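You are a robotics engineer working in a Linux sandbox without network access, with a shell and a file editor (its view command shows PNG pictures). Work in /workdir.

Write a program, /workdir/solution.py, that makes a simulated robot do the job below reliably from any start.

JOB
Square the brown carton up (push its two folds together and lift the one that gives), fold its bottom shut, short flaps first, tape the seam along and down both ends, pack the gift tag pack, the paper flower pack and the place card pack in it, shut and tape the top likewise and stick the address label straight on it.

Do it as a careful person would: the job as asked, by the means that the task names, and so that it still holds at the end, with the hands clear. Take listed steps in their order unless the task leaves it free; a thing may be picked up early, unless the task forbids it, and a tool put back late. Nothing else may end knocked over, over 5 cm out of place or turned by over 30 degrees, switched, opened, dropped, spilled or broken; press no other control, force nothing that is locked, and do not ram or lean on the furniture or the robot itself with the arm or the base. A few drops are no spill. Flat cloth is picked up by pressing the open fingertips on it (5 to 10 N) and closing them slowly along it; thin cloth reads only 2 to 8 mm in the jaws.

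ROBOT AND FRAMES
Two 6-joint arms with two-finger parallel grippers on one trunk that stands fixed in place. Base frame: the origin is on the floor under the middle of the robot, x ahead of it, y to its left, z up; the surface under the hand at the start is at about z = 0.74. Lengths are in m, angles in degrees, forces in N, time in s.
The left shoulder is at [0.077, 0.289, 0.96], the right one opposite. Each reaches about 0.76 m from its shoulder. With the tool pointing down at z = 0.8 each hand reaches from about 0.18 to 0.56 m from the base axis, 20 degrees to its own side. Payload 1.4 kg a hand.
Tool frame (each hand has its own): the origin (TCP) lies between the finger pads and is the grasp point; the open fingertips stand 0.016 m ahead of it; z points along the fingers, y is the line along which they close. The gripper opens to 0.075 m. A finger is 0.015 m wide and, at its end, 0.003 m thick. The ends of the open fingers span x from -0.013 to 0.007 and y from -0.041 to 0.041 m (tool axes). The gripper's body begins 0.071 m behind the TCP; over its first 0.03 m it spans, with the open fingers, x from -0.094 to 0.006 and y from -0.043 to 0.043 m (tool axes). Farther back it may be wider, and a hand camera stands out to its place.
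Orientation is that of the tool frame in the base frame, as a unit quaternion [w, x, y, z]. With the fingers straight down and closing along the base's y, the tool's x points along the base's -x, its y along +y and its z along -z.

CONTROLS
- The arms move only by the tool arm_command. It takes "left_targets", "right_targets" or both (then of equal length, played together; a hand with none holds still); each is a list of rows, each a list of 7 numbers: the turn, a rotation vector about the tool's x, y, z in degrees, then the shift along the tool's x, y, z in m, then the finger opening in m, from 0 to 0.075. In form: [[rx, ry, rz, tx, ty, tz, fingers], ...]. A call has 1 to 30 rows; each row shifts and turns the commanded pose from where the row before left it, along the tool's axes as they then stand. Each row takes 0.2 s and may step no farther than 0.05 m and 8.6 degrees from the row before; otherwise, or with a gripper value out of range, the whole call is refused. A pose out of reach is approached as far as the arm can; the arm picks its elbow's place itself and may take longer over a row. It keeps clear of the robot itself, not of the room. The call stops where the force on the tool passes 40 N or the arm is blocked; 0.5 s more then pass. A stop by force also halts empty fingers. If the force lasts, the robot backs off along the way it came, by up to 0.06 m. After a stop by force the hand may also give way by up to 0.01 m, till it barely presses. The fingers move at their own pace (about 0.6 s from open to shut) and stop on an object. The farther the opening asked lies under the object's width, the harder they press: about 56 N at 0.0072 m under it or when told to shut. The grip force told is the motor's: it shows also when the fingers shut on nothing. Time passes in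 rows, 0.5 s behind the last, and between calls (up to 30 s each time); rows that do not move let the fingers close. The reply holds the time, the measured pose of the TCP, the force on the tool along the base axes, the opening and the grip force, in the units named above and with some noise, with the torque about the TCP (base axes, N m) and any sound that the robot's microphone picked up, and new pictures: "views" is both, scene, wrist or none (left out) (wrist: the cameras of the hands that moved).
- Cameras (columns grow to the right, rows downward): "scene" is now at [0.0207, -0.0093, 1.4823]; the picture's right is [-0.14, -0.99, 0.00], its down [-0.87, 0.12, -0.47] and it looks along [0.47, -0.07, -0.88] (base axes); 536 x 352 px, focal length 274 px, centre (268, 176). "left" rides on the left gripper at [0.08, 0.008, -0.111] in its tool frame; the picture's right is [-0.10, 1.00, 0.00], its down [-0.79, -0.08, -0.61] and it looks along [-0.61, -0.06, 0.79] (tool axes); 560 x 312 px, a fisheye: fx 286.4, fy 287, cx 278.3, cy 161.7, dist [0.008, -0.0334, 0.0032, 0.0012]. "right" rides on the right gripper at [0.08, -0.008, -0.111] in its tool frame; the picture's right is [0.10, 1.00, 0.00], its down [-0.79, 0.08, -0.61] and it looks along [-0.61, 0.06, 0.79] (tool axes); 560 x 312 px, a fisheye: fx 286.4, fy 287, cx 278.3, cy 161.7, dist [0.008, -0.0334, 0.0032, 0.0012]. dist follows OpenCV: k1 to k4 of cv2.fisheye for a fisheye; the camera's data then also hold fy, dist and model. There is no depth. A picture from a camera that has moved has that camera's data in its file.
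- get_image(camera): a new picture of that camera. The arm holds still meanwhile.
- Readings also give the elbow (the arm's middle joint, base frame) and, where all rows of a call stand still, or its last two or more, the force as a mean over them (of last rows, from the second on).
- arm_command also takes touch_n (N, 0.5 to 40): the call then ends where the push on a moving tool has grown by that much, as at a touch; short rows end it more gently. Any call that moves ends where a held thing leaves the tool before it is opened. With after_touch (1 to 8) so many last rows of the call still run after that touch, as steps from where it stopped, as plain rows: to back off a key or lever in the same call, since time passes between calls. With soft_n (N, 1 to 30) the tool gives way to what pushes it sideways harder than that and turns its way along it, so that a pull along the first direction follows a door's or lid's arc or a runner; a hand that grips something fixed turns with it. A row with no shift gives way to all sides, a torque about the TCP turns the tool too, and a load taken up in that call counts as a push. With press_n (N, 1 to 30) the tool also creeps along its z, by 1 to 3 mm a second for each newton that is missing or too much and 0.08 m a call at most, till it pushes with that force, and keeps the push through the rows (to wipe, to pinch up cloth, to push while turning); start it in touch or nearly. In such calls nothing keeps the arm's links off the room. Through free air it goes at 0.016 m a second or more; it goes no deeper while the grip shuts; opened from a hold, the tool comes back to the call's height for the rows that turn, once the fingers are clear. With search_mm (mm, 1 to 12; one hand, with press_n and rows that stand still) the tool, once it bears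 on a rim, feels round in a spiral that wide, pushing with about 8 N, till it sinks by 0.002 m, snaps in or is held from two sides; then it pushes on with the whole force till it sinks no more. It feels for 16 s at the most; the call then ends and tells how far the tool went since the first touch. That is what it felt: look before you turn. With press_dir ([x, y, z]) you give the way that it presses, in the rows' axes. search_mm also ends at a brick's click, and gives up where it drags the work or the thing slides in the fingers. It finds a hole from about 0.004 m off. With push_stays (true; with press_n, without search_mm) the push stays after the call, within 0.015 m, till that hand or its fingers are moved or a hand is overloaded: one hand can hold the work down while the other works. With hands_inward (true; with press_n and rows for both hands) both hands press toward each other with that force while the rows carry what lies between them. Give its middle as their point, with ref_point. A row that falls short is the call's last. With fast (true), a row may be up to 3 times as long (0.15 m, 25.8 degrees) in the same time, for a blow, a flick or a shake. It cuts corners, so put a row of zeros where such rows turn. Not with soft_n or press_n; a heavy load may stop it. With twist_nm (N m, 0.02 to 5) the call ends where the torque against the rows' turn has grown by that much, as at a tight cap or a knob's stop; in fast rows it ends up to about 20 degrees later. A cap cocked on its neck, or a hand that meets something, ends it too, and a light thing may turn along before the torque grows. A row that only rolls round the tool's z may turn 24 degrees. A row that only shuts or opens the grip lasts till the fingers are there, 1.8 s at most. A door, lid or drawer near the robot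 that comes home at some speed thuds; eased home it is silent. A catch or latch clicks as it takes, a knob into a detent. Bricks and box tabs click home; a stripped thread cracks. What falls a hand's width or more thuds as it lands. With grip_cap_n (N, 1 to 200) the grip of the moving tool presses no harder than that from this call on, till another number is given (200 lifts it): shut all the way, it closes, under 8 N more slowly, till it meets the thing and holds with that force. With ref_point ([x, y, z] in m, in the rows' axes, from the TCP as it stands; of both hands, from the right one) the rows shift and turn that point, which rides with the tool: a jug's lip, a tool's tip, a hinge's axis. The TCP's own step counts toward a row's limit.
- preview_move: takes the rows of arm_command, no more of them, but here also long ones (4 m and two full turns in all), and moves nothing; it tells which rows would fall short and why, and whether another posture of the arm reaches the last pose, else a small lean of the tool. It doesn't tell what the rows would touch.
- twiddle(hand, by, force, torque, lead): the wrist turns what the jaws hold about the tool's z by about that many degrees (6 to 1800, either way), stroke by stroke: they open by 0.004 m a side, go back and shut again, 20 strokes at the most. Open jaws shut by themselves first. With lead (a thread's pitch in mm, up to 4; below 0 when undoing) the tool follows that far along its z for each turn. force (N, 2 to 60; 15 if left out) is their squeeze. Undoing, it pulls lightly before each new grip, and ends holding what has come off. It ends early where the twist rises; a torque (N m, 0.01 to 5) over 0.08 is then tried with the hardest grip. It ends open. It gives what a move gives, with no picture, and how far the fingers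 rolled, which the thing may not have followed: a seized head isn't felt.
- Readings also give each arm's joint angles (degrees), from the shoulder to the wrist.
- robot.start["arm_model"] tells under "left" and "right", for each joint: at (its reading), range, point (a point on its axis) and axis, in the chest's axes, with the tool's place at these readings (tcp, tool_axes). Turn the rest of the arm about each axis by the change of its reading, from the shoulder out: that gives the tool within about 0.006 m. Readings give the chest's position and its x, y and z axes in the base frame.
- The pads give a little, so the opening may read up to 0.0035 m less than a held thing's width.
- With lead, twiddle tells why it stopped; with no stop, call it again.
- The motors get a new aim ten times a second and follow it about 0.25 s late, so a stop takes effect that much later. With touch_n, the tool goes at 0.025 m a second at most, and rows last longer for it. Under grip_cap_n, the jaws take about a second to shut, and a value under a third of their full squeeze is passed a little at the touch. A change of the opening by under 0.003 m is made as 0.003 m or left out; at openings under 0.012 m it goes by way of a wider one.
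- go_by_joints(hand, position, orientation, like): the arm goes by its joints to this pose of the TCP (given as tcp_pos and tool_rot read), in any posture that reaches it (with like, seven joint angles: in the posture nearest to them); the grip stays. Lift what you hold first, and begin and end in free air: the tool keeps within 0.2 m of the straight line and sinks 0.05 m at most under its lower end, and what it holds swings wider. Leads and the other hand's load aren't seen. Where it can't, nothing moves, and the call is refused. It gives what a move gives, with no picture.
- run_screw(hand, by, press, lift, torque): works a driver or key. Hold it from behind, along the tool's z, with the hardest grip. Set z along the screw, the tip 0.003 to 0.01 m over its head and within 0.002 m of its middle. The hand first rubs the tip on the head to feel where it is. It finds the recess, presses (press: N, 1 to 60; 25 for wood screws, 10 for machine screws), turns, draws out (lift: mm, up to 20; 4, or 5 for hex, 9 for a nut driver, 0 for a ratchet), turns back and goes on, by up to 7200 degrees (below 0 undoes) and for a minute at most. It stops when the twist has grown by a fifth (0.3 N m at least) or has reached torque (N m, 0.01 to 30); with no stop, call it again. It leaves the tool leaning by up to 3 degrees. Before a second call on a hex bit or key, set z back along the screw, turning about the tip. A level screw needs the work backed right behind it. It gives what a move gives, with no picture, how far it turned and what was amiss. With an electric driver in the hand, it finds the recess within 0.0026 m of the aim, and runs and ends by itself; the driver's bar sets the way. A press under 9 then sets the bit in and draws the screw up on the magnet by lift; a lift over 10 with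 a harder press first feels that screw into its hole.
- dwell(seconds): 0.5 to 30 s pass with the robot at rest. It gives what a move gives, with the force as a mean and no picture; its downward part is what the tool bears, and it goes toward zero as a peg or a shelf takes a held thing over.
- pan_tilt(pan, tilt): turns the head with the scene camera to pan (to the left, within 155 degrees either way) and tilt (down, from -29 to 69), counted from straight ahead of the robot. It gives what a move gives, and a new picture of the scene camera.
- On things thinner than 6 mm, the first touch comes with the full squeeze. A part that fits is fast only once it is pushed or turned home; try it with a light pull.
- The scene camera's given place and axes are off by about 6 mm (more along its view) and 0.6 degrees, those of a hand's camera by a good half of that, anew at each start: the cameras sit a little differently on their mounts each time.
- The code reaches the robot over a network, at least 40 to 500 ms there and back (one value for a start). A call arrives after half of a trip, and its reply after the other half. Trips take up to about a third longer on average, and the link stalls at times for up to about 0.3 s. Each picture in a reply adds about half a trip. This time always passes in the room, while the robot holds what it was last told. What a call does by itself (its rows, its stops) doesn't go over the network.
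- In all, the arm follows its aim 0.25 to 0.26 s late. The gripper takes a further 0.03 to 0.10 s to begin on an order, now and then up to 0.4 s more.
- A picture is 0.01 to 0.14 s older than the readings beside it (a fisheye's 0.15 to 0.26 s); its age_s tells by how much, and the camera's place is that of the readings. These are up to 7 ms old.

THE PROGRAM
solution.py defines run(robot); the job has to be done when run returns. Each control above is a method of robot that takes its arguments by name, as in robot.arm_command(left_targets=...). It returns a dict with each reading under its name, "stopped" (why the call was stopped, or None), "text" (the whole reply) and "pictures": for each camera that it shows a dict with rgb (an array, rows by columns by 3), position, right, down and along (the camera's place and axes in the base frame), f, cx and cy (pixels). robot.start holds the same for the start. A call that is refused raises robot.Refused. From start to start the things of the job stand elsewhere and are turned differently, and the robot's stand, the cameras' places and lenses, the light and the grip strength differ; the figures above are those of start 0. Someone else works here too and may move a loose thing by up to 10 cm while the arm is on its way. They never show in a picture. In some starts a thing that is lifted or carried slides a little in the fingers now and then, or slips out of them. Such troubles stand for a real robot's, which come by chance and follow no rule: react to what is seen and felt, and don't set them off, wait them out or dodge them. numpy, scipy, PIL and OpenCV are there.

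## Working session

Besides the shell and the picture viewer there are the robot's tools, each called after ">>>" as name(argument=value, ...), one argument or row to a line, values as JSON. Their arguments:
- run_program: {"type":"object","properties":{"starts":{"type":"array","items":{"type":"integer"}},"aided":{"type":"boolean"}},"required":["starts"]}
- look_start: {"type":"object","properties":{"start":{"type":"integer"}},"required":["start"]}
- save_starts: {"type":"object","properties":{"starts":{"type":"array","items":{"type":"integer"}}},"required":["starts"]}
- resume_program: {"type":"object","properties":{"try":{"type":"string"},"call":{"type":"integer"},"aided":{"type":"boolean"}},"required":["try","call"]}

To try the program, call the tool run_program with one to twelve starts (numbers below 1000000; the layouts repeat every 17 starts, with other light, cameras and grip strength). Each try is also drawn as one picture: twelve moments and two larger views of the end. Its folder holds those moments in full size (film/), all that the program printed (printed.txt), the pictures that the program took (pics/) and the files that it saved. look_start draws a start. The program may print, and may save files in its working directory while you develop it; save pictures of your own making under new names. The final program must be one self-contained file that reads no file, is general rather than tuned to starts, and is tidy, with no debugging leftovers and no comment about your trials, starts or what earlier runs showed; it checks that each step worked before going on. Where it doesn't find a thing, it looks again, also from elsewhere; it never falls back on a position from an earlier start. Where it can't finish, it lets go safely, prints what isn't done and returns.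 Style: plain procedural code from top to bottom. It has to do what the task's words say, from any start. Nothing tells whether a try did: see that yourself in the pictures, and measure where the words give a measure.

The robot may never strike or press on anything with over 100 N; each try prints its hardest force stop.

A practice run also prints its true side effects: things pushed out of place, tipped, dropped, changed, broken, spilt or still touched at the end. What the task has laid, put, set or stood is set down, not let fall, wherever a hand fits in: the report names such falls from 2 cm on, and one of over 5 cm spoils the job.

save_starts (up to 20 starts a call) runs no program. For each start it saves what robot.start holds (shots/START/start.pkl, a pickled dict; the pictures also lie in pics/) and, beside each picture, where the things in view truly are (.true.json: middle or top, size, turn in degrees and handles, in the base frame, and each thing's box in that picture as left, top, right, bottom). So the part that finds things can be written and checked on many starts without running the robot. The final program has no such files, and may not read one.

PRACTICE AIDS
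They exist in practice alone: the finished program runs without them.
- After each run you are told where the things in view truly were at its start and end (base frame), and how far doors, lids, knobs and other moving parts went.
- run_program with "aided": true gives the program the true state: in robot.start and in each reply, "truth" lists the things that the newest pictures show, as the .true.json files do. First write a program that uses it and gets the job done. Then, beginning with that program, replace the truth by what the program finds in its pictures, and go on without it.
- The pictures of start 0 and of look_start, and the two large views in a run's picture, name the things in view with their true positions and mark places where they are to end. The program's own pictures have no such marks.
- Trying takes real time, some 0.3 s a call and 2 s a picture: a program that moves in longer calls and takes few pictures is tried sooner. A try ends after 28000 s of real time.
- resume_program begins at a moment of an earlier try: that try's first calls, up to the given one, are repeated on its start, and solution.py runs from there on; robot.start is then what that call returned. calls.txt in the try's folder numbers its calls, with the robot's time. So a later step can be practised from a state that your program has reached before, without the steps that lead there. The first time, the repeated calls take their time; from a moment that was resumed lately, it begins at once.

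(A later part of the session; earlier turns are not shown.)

```bash
cd /workdir; wc -l src/*; cat src/a_arm.py src/b_plan.py
```

```text
  146 src/a_arm.py
   91 src/b_plan.py
  175 src/c_move.py
  232 src/d_see.py
   56 src/e_things.py
  144 src/f_survey.py
  108 src/g_carton.py
  223 src/h_fold.py
  231 src/i_tape.py
  148 src/j_pack.py
   50 src/k_run.py
 1604 total
"""Squares a carton up, tapes its bottom, packs it, tapes its top and labels it."""
import math

import cv2
import numpy as np
from scipy.optimize import least_squares
from scipy.spatial.transform import Rotation

X, Y, Z = np.eye(3)
NOTHING = np.zeros(3)
HANDS = ('left', 'right')
SIDE = {'left': 1.0, 'right': -1.0}
OTHER = {'left': 'right', 'right': 'left'}
TABLE = 0.74

S = {}      # the robot, its last reply, what it was last told and what is known of its errors
WHERE = {}  # name: a thing's x, y and turn, as last seen
ROOM = {}   # name: the boxes (middle, axes, half sizes) that stand for a thing when moves are planned


class Trouble(Exception):
    """A step did not work."""


# ---------------------------------------------------------------- geometry

def vec(*v):
    return np.array(v, float)


def unit(v):
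    return np.asarray(v, float) / np.linalg.norm(v)


def turn(v):
    """The matrix of a rotation vector in degrees."""
    return Rotation.from_rotvec(np.radians(v)).as_matrix()


def rot(axis, deg):
    return turn(np.multiply.outer(deg, axis))


def rotvec(R):
    return np.degrees(Rotation.from_matrix(R).as_rotvec())


def frame(z, x):
    z = unit(z)
    x = unit(x - z * (x @ z))
    return np.column_stack([x, np.cross(z, x), z])


def sin(deg):
    return math.sin(math.radians(deg))


def cos(deg):
    return math.cos(math.radians(deg))


def wrap(deg, period=360):
    return (deg + period / 2) % period - period / 2


def flat(p, z=0.0):
    return vec(p[0], p[1], z)


def block(middle, size, axes=np.eye(3)):
    """The corners of a box as a prism: those of its base, then those of its top."""
    return middle + (np.array([(x, y, z) for z in (-1, 1) for x, y in ((-1, -1), (1, -1), (1, 1), (-1, 1))]) * size / 2) @ axes.T


def disc(middle, radius, height):
    return middle + np.array([(radius * cos(a), radius * sin(a), z) for z in (-height / 2, height / 2) for a in range(0, 360, 20)])


DOWN = frame(-Z, -X)


# ---------------------------------------------------------------- the arms

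JOINT_LOW = vec(-140, -80, 22, -86, 6, -116)
JOINT_HIGH = vec(165, 110, 172, 85, 174, 116)
JOINT_STIFFNESS = vec(320, 350, 280, 12, 12, 12)
WRIST = vec(0.044, 0, 0.1665)
TIP = vec(0, 0, 0.016)
AS_READ = np.zeros(11)


def arm_root(h, errors):
    """An arm's errors are those of its six joints (degrees), and its root's shift (mm) and tilt (degrees)."""
    errors = S['errors'][h] if errors is None else errors
    return errors[:6], vec(0.06, 0.3 * SIDE[h], 0.96) + errors[6:9] / 1000, turn(vec(*errors[9:], 0))


def links(h, q, errors=None):
    """Origin and axes of the upper arm, the forearm, the wrist and the tool, for one set of joint angles or many."""
    zeros, root, tilt = arm_root(h, errors)
    s, q = SIDE[h], (q + zeros).T
    swing = tilt @ rot(Z, -s * q[0])
    shoulder = root + swing @ vec(0.02, 0, 0)
    upper = swing @ rot(Y, q[1])
    elbow = shoulder + upper @ vec(0, 0, 0.264)
    fore = upper @ rot(Y, q[2])
    bent = fore @ rot(Y, q[3])
    wrist = elbow + fore @ vec(-0.06, 0, 0.245) + bent @ vec(0, 0, 0.074)
    R = bent @ rot(X, -s * (q[4] - 90)) @ rot(Z, -s * q[5])
    return (shoulder, upper), (elbow, fore), (wrist, bent), (wrist + R @ WRIST, R)


def fk(h, q, errors=None):
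    return links(h, q, errors)[3]


def ik(h, p, R, errors=None):
    zeros, root, tilt = arm_root(h, errors)
    s, w, R = SIDE[h], (p - R @ WRIST - root) @ tilt, tilt.T @ R
    swing = math.atan2(w[1], w[0])
    c, n = math.cos(swing), math.sin(swing)
    x, _, z = R.T @ np.array([[c, -n, 0], [n, c, 0], [0, 0, 1]])
    pitch = (math.atan2(z[0], z[2]) + 1) % (2 * math.pi) - 1
    side = math.asin(max(-1, min(1, -z[1])))
    cp, sp, cs, ss = math.cos(pitch), math.sin(pitch), math.cos(side), math.sin(side)
    roll = math.atan2(x @ (sp * ss, cs, cp * ss), x @ (cp, 0, -sp))
    u, v = math.hypot(w[0], w[1]) - 0.02 - 0.074 * sp, w[2] - 0.074 * cp
    a, b, d = 0.264, math.hypot(0.245, 0.06), math.hypot(u, v)
    bend = math.acos(max(-1, min(1, (d * d - a * a - b * b) / (2 * a * b))))
    q2 = math.atan2(u, v) - math.atan2(b * math.sin(bend), a + b * math.cos(bend))
    q3 = bend + math.atan2(0.06, 0.245) - max(0.0, d - a - b) * 10
    return np.degrees([-s * swing, q2, q3, pitch - q2 - q3, math.pi / 2 - s * side, -s * roll]) - zeros


def leeway(q):
    """By how many degrees the joints stay inside their ranges."""
    return min((q - JOINT_LOW).min(), (JOINT_HIGH - q).min())


def joint_torques(h, q, loads):
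    """What the joints must give for the hand to exert these forces at these points."""
    (shoulder, upper), (elbow, fore), (wrist, bent), (_, R) = links(h, q)
    s, across = SIDE[h], upper[:, 1]
    axes = np.array([-s * Z, across, across, across, -s * bent[:, 0], -s * R[:, 2]])
    points = np.array([vec(0.06, 0.3 * s, 0), shoulder, elbow, wrist - 0.074 * bent[:, 2], wrist, wrist])
    return sum(((axes * np.cross(at - points, f)).sum(1) for f, at in loads), np.zeros(6))


# ---------------------------------------------------------------- keeping clear

ARM_BALLS = (np.array([(0, 0, z, 0.045) for z in np.linspace(0, 0.264, 6)]),
             np.array([(-0.06, 0, z, 0.036) for z in np.linspace(0, 0.245, 7)] + [(-0.02, 0, 0, 0.072), (-0.06, 0, 0.245, 0.048)]),
             np.array([(-0.04, 0, 0, 0.035), (-0.085, 0, 0, 0.035)]))
FINGER_BALLS = np.array([(-0.001, 0.002, 0.01, 0.007), (-0.008, 0.004, -0.005, 0.012), (-0.014, 0.005, -0.025, 0.018),
                         (-0.012, 0.008, -0.05, 0.018), (-0.045, 0.008, -0.045, 0.018), (-0.08, 0.008, -0.06, 0.016)])
HAND_BALLS = np.array([(x, y, -0.081, 0.019) for x in (-0.08, -0.045, -0.01) for y in (-0.028, 0, 0.028)]
                      + [(-0.045, 0, z, 0.03) for z in (-0.115, -0.14, -0.17)]
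                      + [(0.03, 0, -0.122, 0.008), (0.055, 0, -0.122, 0.008), (0.088, 0, -0.121, 0.027)])
NO_LOAD = np.zeros((0, 4))
ROBOT_PLATE = (vec(-0.1, 0, 0.85), np.eye(3), vec(0.25, 0.41, 0.05))
ROBOT_MAST = (vec(-0.05, 0, 1.2), np.eye(3), vec(0.08, 0.08, 0.35))


def balls(h, q, opening=None, load=True):
    """Middles and radii of the balls that stand for an arm and what it holds; the upper arm's come first."""
    finger = FINGER_BALLS + (0, (S['grip'][h] if opening is None else opening) / 2, 0, 0)
    groups = ARM_BALLS + (np.vstack([HAND_BALLS, finger, finger * (1, -1, 1, 1), S['load'][h][:None if load else 0]]),)
    middles = [o[..., None, :] + g[:, :3] @ np.swapaxes(A, -1, -2) for (o, A), g in zip(links(h, q), groups)]
    return np.concatenate(middles, -2), np.concatenate([g[:, 3] for g in groups])


def outside(points, box):
    middle, axes, half = box
    e = np.abs((points - middle) @ axes) - half
    return np.linalg.norm(np.maximum(e, 0), axis=-1) + np.minimum(e.max(-1), 0)


def room_gap(h, q, opening=None, but=()):
    """How far the arm stays from itself, the table and all things but those named."""
    middles, radii = balls(h, q, opening)
    own = np.linalg.norm(middles[..., 17:, None, :] - middles[..., None, :4, :], axis=-1).min(-1) - radii[17:] - 0.05
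    middles, radii = middles[..., 3:, :], radii[3:]
    d = middles[..., 2] - TABLE
    for box in [b for name in ROOM if name not in but for b in ROOM[name]] + [ROBOT_PLATE, ROBOT_MAST]:
        d = np.minimum(d, outside(middles, box))
    return np.minimum((d - radii).min(-1), own.min(-1))


def arm_gap(q):
    """How far the two arms stay from each other."""
    (a, ra), (b, rb) = (balls(h, q[h]) for h in HANDS)
    a, b = a[..., 6:, None, :], b[..., None, 6:, :]
    return (np.linalg.norm(a - b, axis=-1) - ra[6:, None] - rb[6:]).min((-1, -2))


def joint_rows(h, way):
    """Joint angles along a way, as far apart as one row may go."""
    p, R = fk(h, way)
    steps = np.maximum(np.linalg.norm(np.diff(p, axis=0), axis=1) / 0.046,
                       np.linalg.norm(rotvec(np.swapaxes(R[:-1], 1, 2) @ R[1:]), axis=1) / 7.9)
    along = np.concatenate([[0], np.cumsum(steps + 1e-9)])
    at = np.linspace(0, along[-1], math.ceil(along[-1]) + 1)
    return np.column_stack([np.interp(at, along, joint) for joint in way.T])


def lack(gaps, wanted):
    """By how much each point of a way lacks the wanted room; near its ends it needs no more than there."""
    grown = np.linspace(0, 0.2, gaps.shape[-1])
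    return np.maximum(0, np.minimum(wanted, np.minimum(gaps[..., :1] + grown, gaps[..., -1:] + grown[::-1])) - gaps)


def free_way(h, q0, q1, other=None, but=()):
    """A short way between two sets of joint angles that keeps clear of the room and of the other arm, or None."""
    t = np.linspace(0, 1, 28)
    waves = np.sin(np.outer(t, (1, 2, 3)) * math.pi)

    def judge(bends):
        ways = q0 + np.outer(t, q1 - q0) + waves @ bends
        ways = np.clip(ways, np.minimum(JOINT_LOW, np.minimum(q0, q1)), np.maximum(JOINT_HIGH, np.maximum(q0, q1)))
        every = ways.reshape(-1, 6)
        short = lack(room_gap(h, every, but=but).reshape(len(ways), -1), 0.035)
        if other is not None:
            short = np.maximum(short, lack(arm_gap({h: every, OTHER[h]: other}).reshape(len(ways), -1), 0.05))
        length = np.linalg.norm(np.diff(ways, axis=1) * (1.5, 1.5, 1.2, 1, 1, 0.8), axis=2).sum(1)
        cost = length + 1500 * short.sum(1) + 6000 * short.max(1)
        rank = np.argsort(cost)
        return cost[rank[0]], short[rank[0]].max(), ways[rank[0]], bends[rank[:8]]
    best = judge(np.zeros((1, 3, 6)))
    rng = np.random.default_rng(0)
    for width in (1.0, 1.5, 2.2):
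        if best[1] > 0.012:
            middle, spread = np.zeros((3, 6)), np.outer((1, 0.5, 0.3), (12, 14, 18, 18, 14, 14)) * width
            for _ in range(9):
                found = judge(middle + spread * rng.normal(size=(50, 3, 6)))
                middle, spread = found[3].mean(0), 0.45 * spread + 0.55 * found[3].std(0)
                best = min(best, found, key=lambda f: f[0])
    return joint_rows(h, best[2]) if best[1] <= 0.024 else None
```

```bash
cd /workdir; cat src/c_move.py src/d_see.py
```

```text
# ---------------------------------------------------------------- moving

def call(control, **arguments):
    try:
        S['reply'] = {**S['reply'], **getattr(S['robot'], control)(**arguments)}
    except S['robot'].Refused as refusal:
        raise Trouble(str(refusal))
    return S['reply']


def joints(h, reply=None):
    reply = reply or S['reply']
    w, x, y, z = reply[h + '_tool_rot']
    return ik(h, vec(*reply[h + '_tcp_pos']), Rotation.from_quat([x, y, z, w]).as_matrix(), AS_READ)


def pose(h):
    """Where the tool is."""
    return fk(h, joints(h))


def gap(h):
    return S['reply'][h + '_finger_gap']


def lag(h, q):
    """How far the tool is from where these joint angles put it, in cm or in pairs of degrees."""
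    (p, R), (P, Q) = pose(h), fk(h, q)
    return max(100 * np.linalg.norm(P - p), np.linalg.norm(rotvec(R.T @ Q)) / 2)


def take_as_told(h):
    S['told'][h] = joints(h)
    S['aim'][h] = (*pose(h), [])


def anchor(h):
    """Rows are steps from the commanded pose. Where the count of that has gone astray, it is set anew."""
    if lag(h, S['told'][h]) > 1:
        take_as_told(h)
        call('go_by_joints', hand=h, position=S['reply'][h + '_tcp_pos'], orientation=S['reply'][h + '_tool_rot'], like=S['reply'][h + '_joint angles'])


def play(ways, grips=None, hold=0, **options):
    """Sends joint angles as rows, the same number for each hand."""
    rows = {}
    for h, way in ways.items():
        S['grip'][h] = (grips or {}).get(h, S['grip'][h])
        p, R = fk(h, np.vstack([S['told'][h], way, *[way[-1:]] * hold]), AS_READ)
        back = np.swapaxes(R[:-1], 1, 2)
        rows[h] = np.column_stack([rotvec(back @ R[1:]), np.einsum('nij,nj->ni', back, np.diff(p, axis=0)),
                                   np.full(len(back), S['grip'][h])])
    count = len(rows[h])
    for first in range(0, count, 30):
        reply = call('arm_command', **{h + '_targets': rows[h][first:first + 30].tolist() for h in ways}, **options)
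        S['sounds'] += heard(reply)  #dev
        if reply['stopped'] or ('out of reach' in reply['text'] and any(lag(h, ways[h][:first + 30][-1]) > 3 for h in ways)):
            for h in ways:
                take_as_told(h)
            raise Trouble(reply['stopped'] or 'a move is out of reach')
    for h, way in ways.items():
        S['told'][h] = way[-1]


def within_reach(h, p, R, pivot, low=JOINT_LOW, high=JOINT_HIGH):
    """Joint angles inside their ranges for a pose; where need be, the tool leans about the pivot."""
    def wrong(q):
        P, Q = fk(h, q)
        return np.r_[(P + Q @ pivot - p - R @ pivot) * 3000, rotvec(R.T @ Q)]
    q = ik(h, p, R)
    if np.all((low <= q) & (q <= high)):
        return q
    return least_squares(wrong, np.clip(q, low + 0.1, high - 0.1), bounds=(low, high), xtol=1e-5, ftol=1e-5).x


def order_for(h, p, R, loads):
    """The joint angles to ask for, so that the tool stands at p and R and exerts the loads (force, point in its own axes)."""
    def bend(q):
        P, Q = fk(h, q)
        return np.degrees(joint_torques(h, q, [(f, P + Q @ at) for f, at in loads]) / JOINT_STIFFNESS)
    first = bend(np.clip(ik(h, p, R), JOINT_LOW, JOINT_HIGH))
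    q = within_reach(h, p, R, loads[0][1] if loads else NOTHING, JOINT_LOW - np.minimum(first, 0), JOINT_HIGH - np.maximum(first, 0))
    return np.clip(q + bend(q), JOINT_LOW - 1, JOINT_HIGH + 1)


def tip(p, R, force=NOTHING):
    """The goal that has the fingertips at p, pushing with that force."""
    return p - R @ TIP, R, [(force, TIP)]


def go(step=0.03, grip=None, hold=0, **ways):
    """Moves the hands in straight lines through their lists of (p, R, loads)."""
    orders = {h: [] for h in ways}
    for k in range(max(len(way) for way in ways.values())):
        ends = {h: (S['aim'][h], way[min(k, len(way) - 1)]) for h, way in ways.items()}
        count = max(1, math.ceil(max(np.linalg.norm(b[0] - a[0]) for a, b in ends.values()) / step - 1e-6))
        while True:
            part = {}
            for h, (a, b) in ends.items():
                v = rotvec(a[1].T @ b[1])
                part[h] = [order_for(h, a[0] + (b[0] - a[0]) * t, a[1] @ turn(v * t),
                                     [(f * (1 - t), at) for f, at in a[2]] + [(f * t, at) for f, at in b[2]])
                           for t in np.arange(1, count + 1) / count]
            poses = [fk(h, [(orders[h] or [S['told'][h]])[-1]] + part[h]) for h in ways]
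            worst = max(max(np.linalg.norm(np.diff(p, axis=0), axis=1).max() / 0.048,
                            np.linalg.norm(rotvec(np.swapaxes(R[:-1], 1, 2) @ R[1:]), axis=1).max() / min(8.3, 420 * step)) for p, R in poses)
            if worst <= 1:
                break
            if count > 80:
                raise Trouble('a move is out of reach')
            count = max(count + 1, math.ceil(count * worst))
        for h in ways:
            orders[h] += part[h]
            S['aim'][h] = ends[h][1]
    play({h: np.array(orders[h]) for h in ways}, None if grip is None else dict.fromkeys(ways, grip), hold)


def fingers(h, opening, hold=2, squeeze=200):
    play({h: S['told'][h][None]}, {h: opening}, hold, grip_cap_n=squeeze)


def let_go(h, opening):
    fingers(h, opening)
    S['load'][h] = NO_LOAD


def travel(grip=None, but=(), **goals):
    """Takes the hands through free air to their (p, R, loads), together where they can."""
    for h in goals:
        anchor(h)
    now, end = dict(S['told']), {h: order_for(h, *goal) for h, goal in goals.items()}
    plans = []
    if len(goals) == 2:
        ways = {h: free_way(h, now[h], end[h], but=but) for h in HANDS}
        if all(way is not None for way in ways.values()):
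            count = max(len(way) for way in ways.values())
            ways = {h: way[np.minimum(np.arange(count), len(way) - 1)] for h, way in ways.items()}
            if lack(arm_gap(ways), 0.05).max() < 0.012:
                plans = [ways]
    for order in (list(goals), list(goals)[::-1]):
        if not plans:
            stands = dict(now)
            for h in order:
                plans.append({h: free_way(h, now[h], end[h], stands[OTHER[h]], but)})
                stands[h] = end[h]
            if any(way is None for ways in plans for way in ways.values()):
                plans = []
    if not plans:
        raise Trouble('no free way for the hand')
    for ways in plans:
        play({h: way[1:] for h, way in ways.items()}, None if grip is None else dict.fromkeys(ways, grip))
        S['aim'].update({h: goals[h] for h in ways})


def both(goal, stages, **options):
    """Moves both hands through the goals that goal(h, *stage) gives."""
    go(**{h: [goal(h, *stage) for stage in stages] for h in HANDS}, **options)


def fingertips(h):
    p, R = pose(h)
    return p + R @ TIP


def begin(robot):
    for known in (S, WHERE, ROOM):
        known.clear()
    S.update(robot=robot, reply=robot.start, told={}, aim={}, colours={}, guesses=[], errors=dict.fromkeys(HANDS, AS_READ))
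    S.update(load=dict.fromkeys(HANDS, NO_LOAD), mount=dict.fromkeys(('scene',) + HANDS, np.zeros(6)))
    S['grip'] = {h: min(gap(h), 0.075) for h in HANDS}
    S['sounds'] = []  #dev
    for h in HANDS:
        take_as_told(h)


# ---------------------------------------------------------------- seeing

def project(pic, points):
    """The pixels of points of the base frame."""
    c = (points - pic['at']) @ pic['axes']
    if pic.get('model') != 'fisheye':
        return (pic['cx'], pic['cy']) + pic['f'] * c[..., :2] / np.maximum(c[..., 2:], 1e-3)
    r = np.linalg.norm(c[..., :2], axis=-1, keepdims=True) + 1e-12
    angle = np.minimum(np.arctan2(r, c[..., 2:]), 1.45)
    bent = angle * np.polyval([*pic['dist'][::-1], 1], angle ** 2)
    return (pic['cx'], pic['cy']) + (pic['f'], pic['fy']) * c[..., :2] * bent / r


def rays(pic, pixels):
    """The directions in the base frame that these pixels look in."""
    c = (np.asarray(pixels, float) - (pic['cx'], pic['cy'])) / (pic['f'], pic.get('fy', pic['f']))
    if pic.get('model') == 'fisheye':
        angle = r = np.linalg.norm(c, axis=-1, keepdims=True) + 1e-12
        for _ in range(8):
            angle = r / np.polyval([*pic['dist'][::-1], 1], np.minimum(angle, 1.45) ** 2)
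        c = c / r * np.tan(np.minimum(angle, 1.45))
    return np.concatenate([c, np.ones_like(c[..., :1])], -1) @ pic['axes'].T


def on_plane(pic, pixels, z):
    d = rays(pic, pixels)
    return pic['at'] + d * (z - pic['at'][2]) / np.minimum(d[..., 2:], -1e-3)


def sample(image, pixels):
    """The image at these pixels; 0 outside it."""
    pixels = np.asarray(pixels, np.float32)
    grid = pixels.reshape(-1, pixels.shape[-2], 2)
    return cv2.remap(image, grid, None, cv2.INTER_LINEAR, borderMode=cv2.BORDER_CONSTANT).reshape(pixels.shape[:-1] + image.shape[2:])


def camera_pose(pic, errors, mount):
    """Where a camera truly is, given the errors of its arm and of its mount (degrees, mm)."""
    at, axes = vec(*pic['position']), frame(pic['along'], vec(*pic['right']))
    at, axes = at + axes @ mount[3:] / 1000, axes @ turn(mount[:3])
    if pic['camera'] in HANDS:
        h = pic['camera']
        (p0, R0), (p1, R1) = fk(h, pic['joints'][h], AS_READ), fk(h, pic['joints'][h], errors[h])
        at, axes = p1 + R1 @ R0.T @ (at - p0), R1 @ R0.T @ axes
    return {'at': at, 'axes': axes}


def hand_parts(h, q, opening):
    p, R = fk(h, q)
    finger = np.vstack([block(vec(-0.0445, 0.015, -0.071), vec(0.101, 0.03, 0))[:4], block(vec(-0.0015, 0.0015, 0.016), vec(0.015, 0.003, 0))[:4]])
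    finger += Y * opening / 2
    return [(None, p + c @ R.T) for c in (finger, finger * (1, -1, 1), block(vec(-0.045, 0, -0.075), vec(0.1, 0.1, 0.02)))]


def card_colour(pic, colours):
    """How a camera shows the flat carton; before that is found, how it shows the warmest part of the table's middle."""
    known = 'flat carton' in WHERE
    middle, half = (flat(WHERE['flat carton']), 0.07) if known else (vec(0.42, -0.2, 0), 0.2)
    pixels = project(pic, middle + np.stack(np.meshgrid(*[np.linspace(-half, half, 30)] * 2, [TABLE]), -1).reshape(-1, 3))
    seen = sample(colours, pixels)[sample(pic['free'], pixels) > 0.99]
    if len(seen) < 20:
        raise Trouble('a camera does not show the carton')
    return np.median(seen[seen[:, 0] >= np.percentile(seen[:, 0], 20 if known else 70)], 0)


def develop(camera, reply):
    """A reply's picture with its camera's true pose, its colours as against the carton's, and where the robot hides the room."""
    pic = dict(reply['pictures'][camera], camera=camera, joints={h: joints(h, reply) for h in HANDS}, maps={})
    pic.update(camera_pose(pic, S['errors'], S['mount'][camera]))
    r, g, b = np.moveaxis(np.log(pic['rgb'].astype(np.float32) + 8), -1, 0)
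    colours = np.dstack([r - b, g - (r + b) / 2 - 0.13 * (r - b), (r + g + b) / 3])
    if camera in HANDS:
        hidden = paint(pic, hand_parts(camera, pic['joints'][camera], reply[camera + '_finger_gap']))
    else:
        hidden = paint(pic, [(None, block(vec(0.1, 0, 0.89), vec(0.1, 0.82, 0.02)))])
    hidden = cv2.dilate(hidden, np.ones((9, 9)))
    for h in set(HANDS) - {camera}:
        middles, radii = balls(h, pic['joints'][h], load=False)
        depths = (middles - pic['at']) @ pic['axes'][:, 2]
        for pixel, radius, depth in zip(project(pic, middles), radii, depths):
            if depth > 0.06 and np.abs(pixel - (pic['cx'], pic['cy'])).max() < 330:
                cv2.circle(hidden, pixel.astype(int).tolist(), int(pic['f'] * radius / depth), 1, -1)
    pic['free'] = (hidden == 0).astype(np.float32)
    if camera not in S['colours']:
        S['colours'][camera] = card_colour(pic, colours)
    pic['warm'], pic['green'], pic['light'] = np.moveaxis(colours - S['colours'][camera], -1, 0)
    return pic


def look(camera):
    return develop(camera, call('get_image', camera=camera))


def colour_map(pic, colour):
    """Per pixel: 1 where it has that colour, -1 where it has not, 0 where that cannot be told."""
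    if colour not in pic['maps']:
        warm, green, light = pic['warm'], pic['green'], pic['light']
        tests = {'brown': lambda: [(warm + 0.13) / 0.11, (green + 0.1) / 0.04],
                 'pink': lambda: [(-green - 0.065) / 0.04, (warm + 0.56) / 0.08],
                 'green': lambda: [(green - 0.05) / 0.025, (warm + 0.8) / 0.1, (-0.05 - warm) / 0.1, (246.0 - pic['rgb'][..., 0]) / 5],
                 'blue': lambda: [(-1.26 * warm - 2 * green - 0.86) / 0.12, (warm + 1.4) / 0.1],
                 'navy': lambda: [(-warm - 0.85) / 0.2],
                 'orange': lambda: [(warm - 0.2) / 0.2],
                 'black': lambda: [(-light - 0.2) / 0.2, (-warm - 0.36) / 0.08],
                 'white': lambda: [(light + 0.05) / 0.3, (-warm - 0.39) / 0.08]}[colour]()
        known = pic['free'] if colour in ('black', 'white') else pic['free'] * np.clip((light + 1.8) / 0.4, 0, 1)
        if colour in ('pink', 'green'):
            known = known * (pic['rgb'][..., 1] < 250)
        pic['maps'][colour] = (np.clip(np.min(tests, 0), -1, 1) * known).astype(np.float32)
    return pic['maps'][colour]


def rim_edges(pic, corners):
    """Those edges of a prism that form its outline in a picture, as pairs of corner numbers."""
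    n = len(corners) // 2
    i, j = np.arange(n), (np.arange(n) + 1) % n
    a, b, c = np.array([np.r_[i, 0, n], np.r_[j, 1, n + 1], np.r_[i + n, 2, n + 2]])
    normals = np.cross(corners[b] - corners[a], corners[c] - corners[a])
    faces = ((pic['at'] - corners[a]) * normals).sum(1) * ((corners[a] - corners.mean(0)) * normals).sum(1) > 0
    edges = np.column_stack([np.r_[i, i + n, j], np.r_[j, j + n, j + n]])
    return edges[np.r_[faces[:n] != faces[n], faces[:n] != faces[n + 1], faces[:n] != faces[j]]]


def paint(pic, parts):
    """An image that holds, for each pixel, the number of the last of the parts (colour, corners) to cover it, from 1 on."""
    image = np.zeros(pic['rgb'].shape[:2], np.uint8)
    t = np.linspace(0, 1, 5)[:, None, None]
    for number, (_, corners) in enumerate(parts, 1):
        ends = corners[rim_edges(pic, corners)]
        pixels = np.clip(project(pic, ends[:, 0] * t + ends[:, 1] * (1 - t)).reshape(-1, 2), -2000, 2000)
        if len(pixels):
            cv2.fillConvexPoly(image, cv2.convexHull(np.round(pixels * 8).astype(np.int32)), number, shift=3)
    return image


def outline(pic, parts, reach):
    """Points on the parts' outlines (as weights of their corners), the outward normals, and where the picture has the edge."""
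    image = paint(pic, parts).astype(np.float32)
    corners = np.vstack([c for _, c in parts])
    kinds = np.array([None] + [colour for colour, _ in parts])
    offsets = np.arange(-reach - 3, reach + 4)
    found, first, count = [], 0, 0
    for colour, own in parts:
        for a, b in rim_edges(pic, own) + first if colour else ():
            n = min(40, int(np.linalg.norm(np.diff(project(pic, corners[[a, b]]), axis=0)) / 4))
            if n == 0:
                continue
            weights = np.zeros((n, len(corners)))
            weights[:, b] = (np.arange(n) + 0.5) / n
            weights[:, a] = 1 - weights[:, b]
            points = weights @ corners
            pixels = project(pic, points)
            along = project(pic, points + 0.01 * (corners[b] - corners[a])) - pixels
            normals = along[:, ::-1] * (1, -1) / (np.linalg.norm(along, axis=1, keepdims=True) + 1e-9)
            normals *= np.sign(((pixels - project(pic, points + 0.01 * (own.mean(0) - points))) * normals).sum(1))[:, None]
            inner, outer = (kinds[np.round(sample(image, np.round(pixels + k * normals))).astype(int)] for k in (-1.0, 2.5))
            profile = sample(colour_map(pic, colour), pixels[:, None] + offsets[:, None] * normals[:, None])
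            shown = (inner == colour) & (outer != colour) & (np.abs(profile[:, [reach, reach + 6]]).min(1) > 0.05)
            sums = np.cumsum(profile, 1)
            steps = (2 * sums[:, 3:-3] - sums[:, :-6] - sums[:, 6:]) / 3
            best = np.argmax(steps - 0.5 * (offsets[3:-3] / reach) ** 2, 1)
            rows = np.arange(n)
            window = profile[rows[:, None], best[:, None] + np.arange(1, 7)]
            high, low = window[:, :2].max(1), window[:, 4:].min(1)
            shift = offsets[best] + 0.5 + np.clip((window - low[:, None]) / np.maximum(high - low, 0.5)[:, None], 0, 1).sum(1)
            good = (inner == colour) & (outer != colour) & (steps[rows, best] > 1.1)
            count += (shown | good).sum()
            found.append((weights[good], normals[good], (pixels + shift[:, None] * normals)[good]))
        first += len(own)
    return [np.vstack(f) for f in zip(*found or [(np.zeros((0, len(corners))), np.zeros((0, 2)), np.zeros((0, 2)))])] + [count]


def misses(pic, parts, edges):
    weights, normals, pixels = edges[:3]
    return ((project(pic, weights @ np.vstack([c for _, c in parts])) - pixels) * normals).sum(1)


def fit(pics, model, guess, spread, reaches=(12, 8, 5, 3, 3)):
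    """Lays a model's outline on the pictures. Returns its numbers and the share of the outline that fits.

    The cameras never agree exactly, so each of several pictures may shift by a few pixels."""
    count = len(guess)
    slack = [0.7 if pic['camera'] == 'scene' else 2.0 for pic in pics[:None if len(pics) > 1 else 0]]
    guess, spread = np.r_[guess, np.zeros(2 * len(slack))], np.r_[spread, np.repeat(slack, 2)]

    def shifted(x):
        return [dict(pic, cx=pic['cx'] + dx, cy=pic['cy'] + dy) for pic, (dx, dy) in zip(pics, x[count:].reshape(-1, 2))] or pics

    def residuals(x):
        parts = model(x[:count])
        return np.concatenate([misses(pic, parts, e) for pic, e in zip(shifted(x), edges)])
    x = guess.copy()
    for reach in reaches:
        edges = [outline(pic, model(x[:count]), reach) for pic in shifted(x)]
        r = residuals(x)
        J = np.column_stack([residuals(x + d) - r for d in np.diag(spread) * 0.01]) * 100
        step = np.zeros(len(x))
        for _ in range(6):
            w = 0.25 / (1 + ((r + J @ step) / (reach / 4)) ** 2) ** 2 / (reach / 3) ** 2
            step = -np.linalg.solve(J.T @ (J * w[:, None]) + np.eye(len(x)), J.T @ (w * r) + (x - guess) / spread)
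        x = x + step * spread
    return x[:count], (np.abs(r + J @ step) < 1.2).sum() / max(20, sum(e[3] for e in edges))


def search(pic, model, guess, reach, turns):
    """Shifts and turns a model (x, y, turn, ...) to where a picture's colours match it best. Returns its numbers and the match, up to 1."""
    cell, best = 0.003, (guess, -1.0)
    corners = np.vstack([c for _, c in model(guess)])
    half = int(np.linalg.norm(corners[:, :2] - guess[:2], axis=1).max() / cell + np.ptp(corners[:, 2]) / cell) + 6
    n = int(reach / cell) + 1
    steps = np.arange(-half - n, half + n + 1) * cell
    pixels = project(pic, np.stack(np.meshgrid(guess[0] + steps, guess[1] + steps, corners[:, 2].mean(), indexing='ij'), -1)[:, :, 0])
    colours = {colour for colour, _ in model(guess)} - {None}
    maps = {colour: sample(colour_map(pic, colour), pixels) for colour in colours}
    for more in turns:
        numbers = np.r_[guess[:2], guess[2] + more, guess[3:]]
        parts = model(numbers)
        image = np.round(sample(paint(pic, parts), np.round(pixels[n:-n, n:-n]))).astype(int)
        kinds = np.array(['room'] + [colour for colour, _ in parts])[image]
        match = 0
        for colour in colours:
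            inside = (kinds == colour).astype(np.float32)
            ring = cv2.dilate(inside, np.ones((9, 9))) * (kinds == 'room')
            pattern = (inside / (inside.sum() + 1) - 0.5 * ring / (ring.sum() + 1)).astype(np.float32)
            whole, sure = (cv2.matchTemplate(m, pattern, cv2.TM_CCORR) for m in (maps[colour], np.maximum(maps[colour], 0)))
            match = match + np.minimum((whole + 0.5) / 2, 1.5 * sure) / len(colours)
        if match.max() > best[1]:
            numbers[:2] += (np.array(np.unravel_index(match.argmax(), match.shape)) - n) * cell
            best = (numbers, match.max())
    return best
```

```bash
cd /workdir; cat src/e_things.py src/f_survey.py
```

```text
# ---------------------------------------------------------------- the things

PACKS = {'gift tag pack': ('pink', vec(0.092, 0.056, 0.024)),
         'paper flower pack': ('green', vec(0.08, 0.056, 0.034)),
         'place card pack': ('blue', vec(0.096, 0.054, 0.03))}
GUN_HEIGHT = 0.769
SHAPES = {name: [(colour, block(Z * (TABLE + size[2] / 2), size)), (None, block(Z * (TABLE + size[2]), size * (0.84, 0.76, 0.01)))]
          for name, (colour, size) in PACKS.items()}
SHAPES['feeder'] = [('black', block(vec(0, 0, 0.777), vec(0.118, 0.12, 0.074))), ('white', block(vec(-0.033, 0, 0.815), vec(0.1, 0.064, 0.0005)))]
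SHAPES['gun'] = [('navy', block(vec(-0.235, 0.033, GUN_HEIGHT), vec(0.12, 0.024, 0.032))),
                 ('orange', disc(vec(-0.108, 0.0575, GUN_HEIGHT), 0.055, 0.05)),
                 (None, disc(vec(-0.108, 0.0575, GUN_HEIGHT + 0.025), 0.034, 0.002)), (None, disc(Z * GUN_HEIGHT, 0.0125, 0.05))]
SHAPES['flat carton'] = [('brown', block(vec(0, y, z), vec(*size), rot(X, slope))) for y, z, size, slope in (
    (0.075, 0.742, (0.243, 0.214, 0.003), 0), (0.075, 0.742, (0.091, 0.222, 0.004), 0), (0.11, 0.7475, (0.237, 0.146, 0.003), -2),
    (0.11, 0.7475, (0.091, 0.152, 0.004), -2), (-0.11, 0.7465, (0.237, 0.146, 0.003), 0), (-0.075, 0.7505, (0.243, 0.214, 0.003), 0),
    (-0.075, 0.7495, (0.091, 0.222, 0.006), 0))]
AWAY = {h: (vec(0.15, SIDE[h] * 0.54, 1.0), rot(Z, SIDE[h] * 70) @ DOWN, []) for h in HANDS}


def placed(parts, v):
    return [(colour, corners @ rot(Z, v[2]).T + flat(v)) for colour, corners in parts]


def model_of(name):
    return lambda v: placed(SHAPES[name], v)


def note(name, v, parts=None):
    """Keeps where a thing is, and the room that it takes."""
    WHERE[name] = np.array(v, float)
    W = rot(Z, v[2])
    ROOM[name] = [(flat(v) + W @ (c.min(0) + c.max(0)) / 2, W, np.ptp(c, axis=0) / 2) for _, c in parts or SHAPES[name]]


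def locate(name, pics, guess, reach, turns):
    """Finds a thing near a guess and notes it. Tells whether it was there."""
    model = model_of(name)
    v, match = search(pics[0], model, vec(*guess), reach, turns)
    if np.linalg.norm(v[:2] - guess[:2]) > 0.04:
        v, match = search(pics[0], model, v, 0.03, (-12, -6, 0, 6, 12))
    v, share = fit(pics, model, v, (0.01, 0.01, 6), (5, 4, 3, 3))
    S['seen'] = (name, round(float(match), 2), round(share, 2))
    if match < 0.2 or share < 0.15:
        return False
    note(name, v)
    return True


def survey(pic):
    """Finds the things on the table. Returns the names of those that it misses."""
    for name, middle, most in (('flat carton', (0.42, -0.2), 90), ('gun', (0.55, -0.45), 180), ('feeder', (0.5, 0.05), 180),
                               *((name, (0.38, 0.05), 90) for name in PACKS)):
        locate(name, [pic], (*middle, 0), 0.35, np.arange(-most, most, 7.5 if name == 'flat carton' else 15))
    return [name for name in SHAPES if name not in WHERE]


# ---------------------------------------------------------------- getting to know the room and the robot's errors

CAMERA = vec(0.08, 0, -0.111)


def viewpoints(h, target, near, far, lean=55):
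    """Sets of joint angles, clear of everything, from which the hand's camera has the target in view."""
    azimuth, tilt, distance, roll = np.random.default_rng(0).uniform((0, 0, near, 0), (360, lean, far, 360), (4000, 4)).T
    sights = rot(Z, azimuth) @ rot(Y, tilt) @ rot(Z, roll) @ DOWN
    tools = sights @ rot(Y, 22)
    q = [ik(h, p, R) for p, R in zip(target - sights[:, :, 2] * distance[:, None] - tools @ CAMERA, tools)]
    q = np.array([angles for angles in q if leeway(angles) > 6]).reshape(-1, 6)
    if len(q) == 0:
        return q
    return q[(room_gap(h, q) > 0.05) & (arm_gap({h: q, OTHER[h]: joints(OTHER[h])}) > 0.07)]


def carton_edges(pic):
    """Points on the flat carton's outline, in its own frame, with the normals and pixels of their edges in the picture."""
    def model(v):
        return placed([(colour, (c - Z * TABLE) @ turn(vec(*v[4:], 0)).T + Z * (TABLE + v[3])) for colour, c in SHAPES['flat carton']], v)
    v, _ = search(pic, model, np.r_[WHERE['flat carton'], 0, 0, 0], 0.07, (-12, -8, -4, 0, 4, 8, 12))
    v, share = fit([pic], model, v, (0.01, 0.01, 3, 0.012, 3, 3), (12, 8, 5, 3, 3))
    weights, normals, pixels, _ = outline(pic, model(v), 3)
    good = np.abs(misses(pic, model(v), (weights, normals, pixels))) < (1.5 if share > 0.35 else 0)
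    return weights[good] @ np.vstack([c for _, c in SHAPES['flat carton']]), normals[good], pixels[good]


def solve_errors(pics):
    """The errors of the arms and of the cameras' mounts that make all pictures of the flat carton agree.

    Where the hands begin, their readings are taken to be right within a few millimetres."""
    edges = [carton_edges(pic) for pic in pics]
    first = {h: joints(h, S['robot'].start) for h in HANDS}
    usual = np.r_[[0, 0.8, 0, 0, 0, 0, 0, 0, 0, 0, -0.8] * 2, np.zeros(18), WHERE['flat carton']]
    spread = np.r_[[0.5, 0.6, 0.6, 2.5, 1.3, 3.5, 14, 7, 6, 0.35, 0.6] * 2, [0.25, 0.25, 0.15, 2.2, 2.2, 2.2] * 2,
                   0.45, 0.45, 0.2, 2.5, 2.5, 4, 0.03, 0.03, 3]

    def unpack(x):
        x = usual + x * spread
        return dict(zip(HANDS, x[:22].reshape(2, 11))), dict(zip(HANDS + ('scene',), x[22:40].reshape(3, 6))), x[40:]

    def residuals(x):
        errors, mount, v = unpack(x)
        return np.concatenate([(fk(h, first[h], errors[h])[0] - fk(h, first[h], AS_READ)[0]) / (0.0025, 0.0035, 0.003) for h in HANDS]
                              + [((project({**pic, **camera_pose(pic, errors, mount[pic['camera']])}, points @ rot(Z, v[2]).T + flat(v))
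                                   - pixels) * normals).sum(1) for pic, (points, normals, pixels) in zip(pics, edges)])
    x = np.zeros(len(spread))
    for scale in (30, 10, 3, 2, 2):
        r = residuals(x)
        J = np.column_stack([residuals(x + d) - r for d in np.eye(len(x)) * 0.01]) * 100
        w = np.r_[np.ones(6), 0.015 / (1 + (r[6:] / scale) ** 2)]
        x -= np.linalg.solve(J.T @ (J * w[:, None]) + np.eye(len(x)), J.T @ (w * r) + x)
    used = [pic['camera'] for pic, e in zip(pics, edges) if len(e[0]) > 40]
    S['seen'] = ('calibration', used.count('left'), used.count('right'), round(float(np.median(np.abs(r))), 2))
    if min(used.count(h) for h in HANDS) < 3 or 'scene' not in used or np.median(np.abs(r)) > 1.3:
        return False
    S['errors'], S['mount'], v = unpack(x)
    note('flat carton', v)
    return True


def varied(q, start, count):
    """Some of these postures, as unlike each other as can be, in an order that makes short ways."""
    weights, chosen, order = (1.5, 1.5, 1, 1, 1, 0.6), [q[0]], [start]
    while len(chosen) < min(count, len(q)):
        chosen.append(q[np.linalg.norm((q[:, None] - np.array(chosen)) * weights, axis=2).min(1).argmax()])
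    while chosen:
        order.append(chosen.pop(int(np.argmin([np.linalg.norm(order[-1] - angles) for angles in chosen]))))
    return order[1:]


def look_from(h, q):
    travel(grip=0.075, **{h: (*fk(h, q), [])})
    fingers(h, 0.075, hold=0)
    return look(h)


def survey_all():
    """Looks the table over, from several head poses if need be."""
    WHERE.clear()
    for pan, tilt in ((-15, 60), (5, 66), (-35, 56), (-15, 48)):
        reply = call('pan_tilt', pan=pan, tilt=tilt)
        if not S['colours'].pop('scene', np.zeros(0)).size:
            locate('flat carton', [develop('scene', reply)], (0.42, -0.2, 0), 0.35, np.arange(-90, 90, 7.5))
            S['colours'].pop('scene')
        missing = survey(develop('scene', reply))
        if not missing:
            break
    else:
        raise Trouble('not found: ' + ', '.join(missing))
    if pan != -15 or tilt != 60:
        call('pan_tilt', pan=-15, tilt=60)
    S['table edge'] = min(WHERE['flat carton'][0] - 0.12, *(WHERE[name][0] - 0.035 for name in PACKS))
    far, edge = max(0.58, WHERE['flat carton'][0] + 0.21), WHERE['feeder'][1] - 0.08
    ROOM['beyond'] = [(vec(far + 0.14, edge - 0.3, 0.835), rot(Y, 23), vec(0.09, 0.3, 0.19)),
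                      (vec(WHERE['feeder'][0] + 0.35, 0.3, TABLE), np.eye(3), vec(0.2, 0.3, 0.09)),
                      (vec(0.4, min(-0.77, WHERE['gun'][1] - 0.3) - 0.1, 1), np.eye(3), vec(1, 0.1, 1))]


def get_ready():
    """Finds the things, then learns from pictures of the flat carton how far the arms and cameras are off."""
    ROOM['beyond'] = [(vec(0.45, 0, TABLE), np.eye(3), vec(0.3, 0.7, 0.08)), (vec(0.4, -0.87, 1), np.eye(3), vec(1, 0.1, 1))]
    travel(**AWAY)
    for attempt in range(3):
        survey_all()
        before, pics = WHERE['flat carton'], []
        for h in HANDS:
            views = viewpoints(h, flat(before, TABLE), 0.3, 0.42)
            pics += [look_from(h, q) for q in varied(views, joints(h), 6 + 2 * attempt)]
            travel(**{h: AWAY[h]})
        pics.append(look('scene'))
        if locate('flat carton', pics[-1:], before, 0.12, (-8, 0, 8)) and np.all(np.abs(WHERE['flat carton'] - before) < (0.004, 0.004, 1.5)):
            if solve_errors(pics):
                survey(develop('scene', S['reply']))
                S['aim'] = {h: (*fk(h, S['told'][h]), []) for h in HANDS}
                return
    raise Trouble('the pictures of the carton do not agree')


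def find_again(name, hands=HANDS):
    """Takes the hands out of the way and looks for a thing all over the table."""
    travel(**{h: AWAY[h] for h in hands})
    for pan, tilt in ((-15, 60), (-40, 56), (10, 64)):
        found = locate(name, [develop('scene', call('pan_tilt', pan=pan, tilt=tilt))], WHERE[name], 0.35, np.arange(-180, 180, 15))
        if found:
            break
    if pan != -15:
        call('pan_tilt', pan=-15, tilt=60)
    if not found:
        raise Trouble('the %s is not found' % name)


def reach_over(h, name, hover):
    """Brings a hand over a thing and finds that with the hand's camera. Tells whether it is still about where it was."""
    before = WHERE[name]
    travel(grip=0.075, **{h: hover})
    fingers(h, 0.075, hold=0)
    if locate(name, [look(h)], before, 0.11, (-24, -12, 0, 12, 24)):
        return np.all(np.abs(WHERE[name] - before) < (0.025, 0.025, 20))
    find_again(name, [h])
    return False
```

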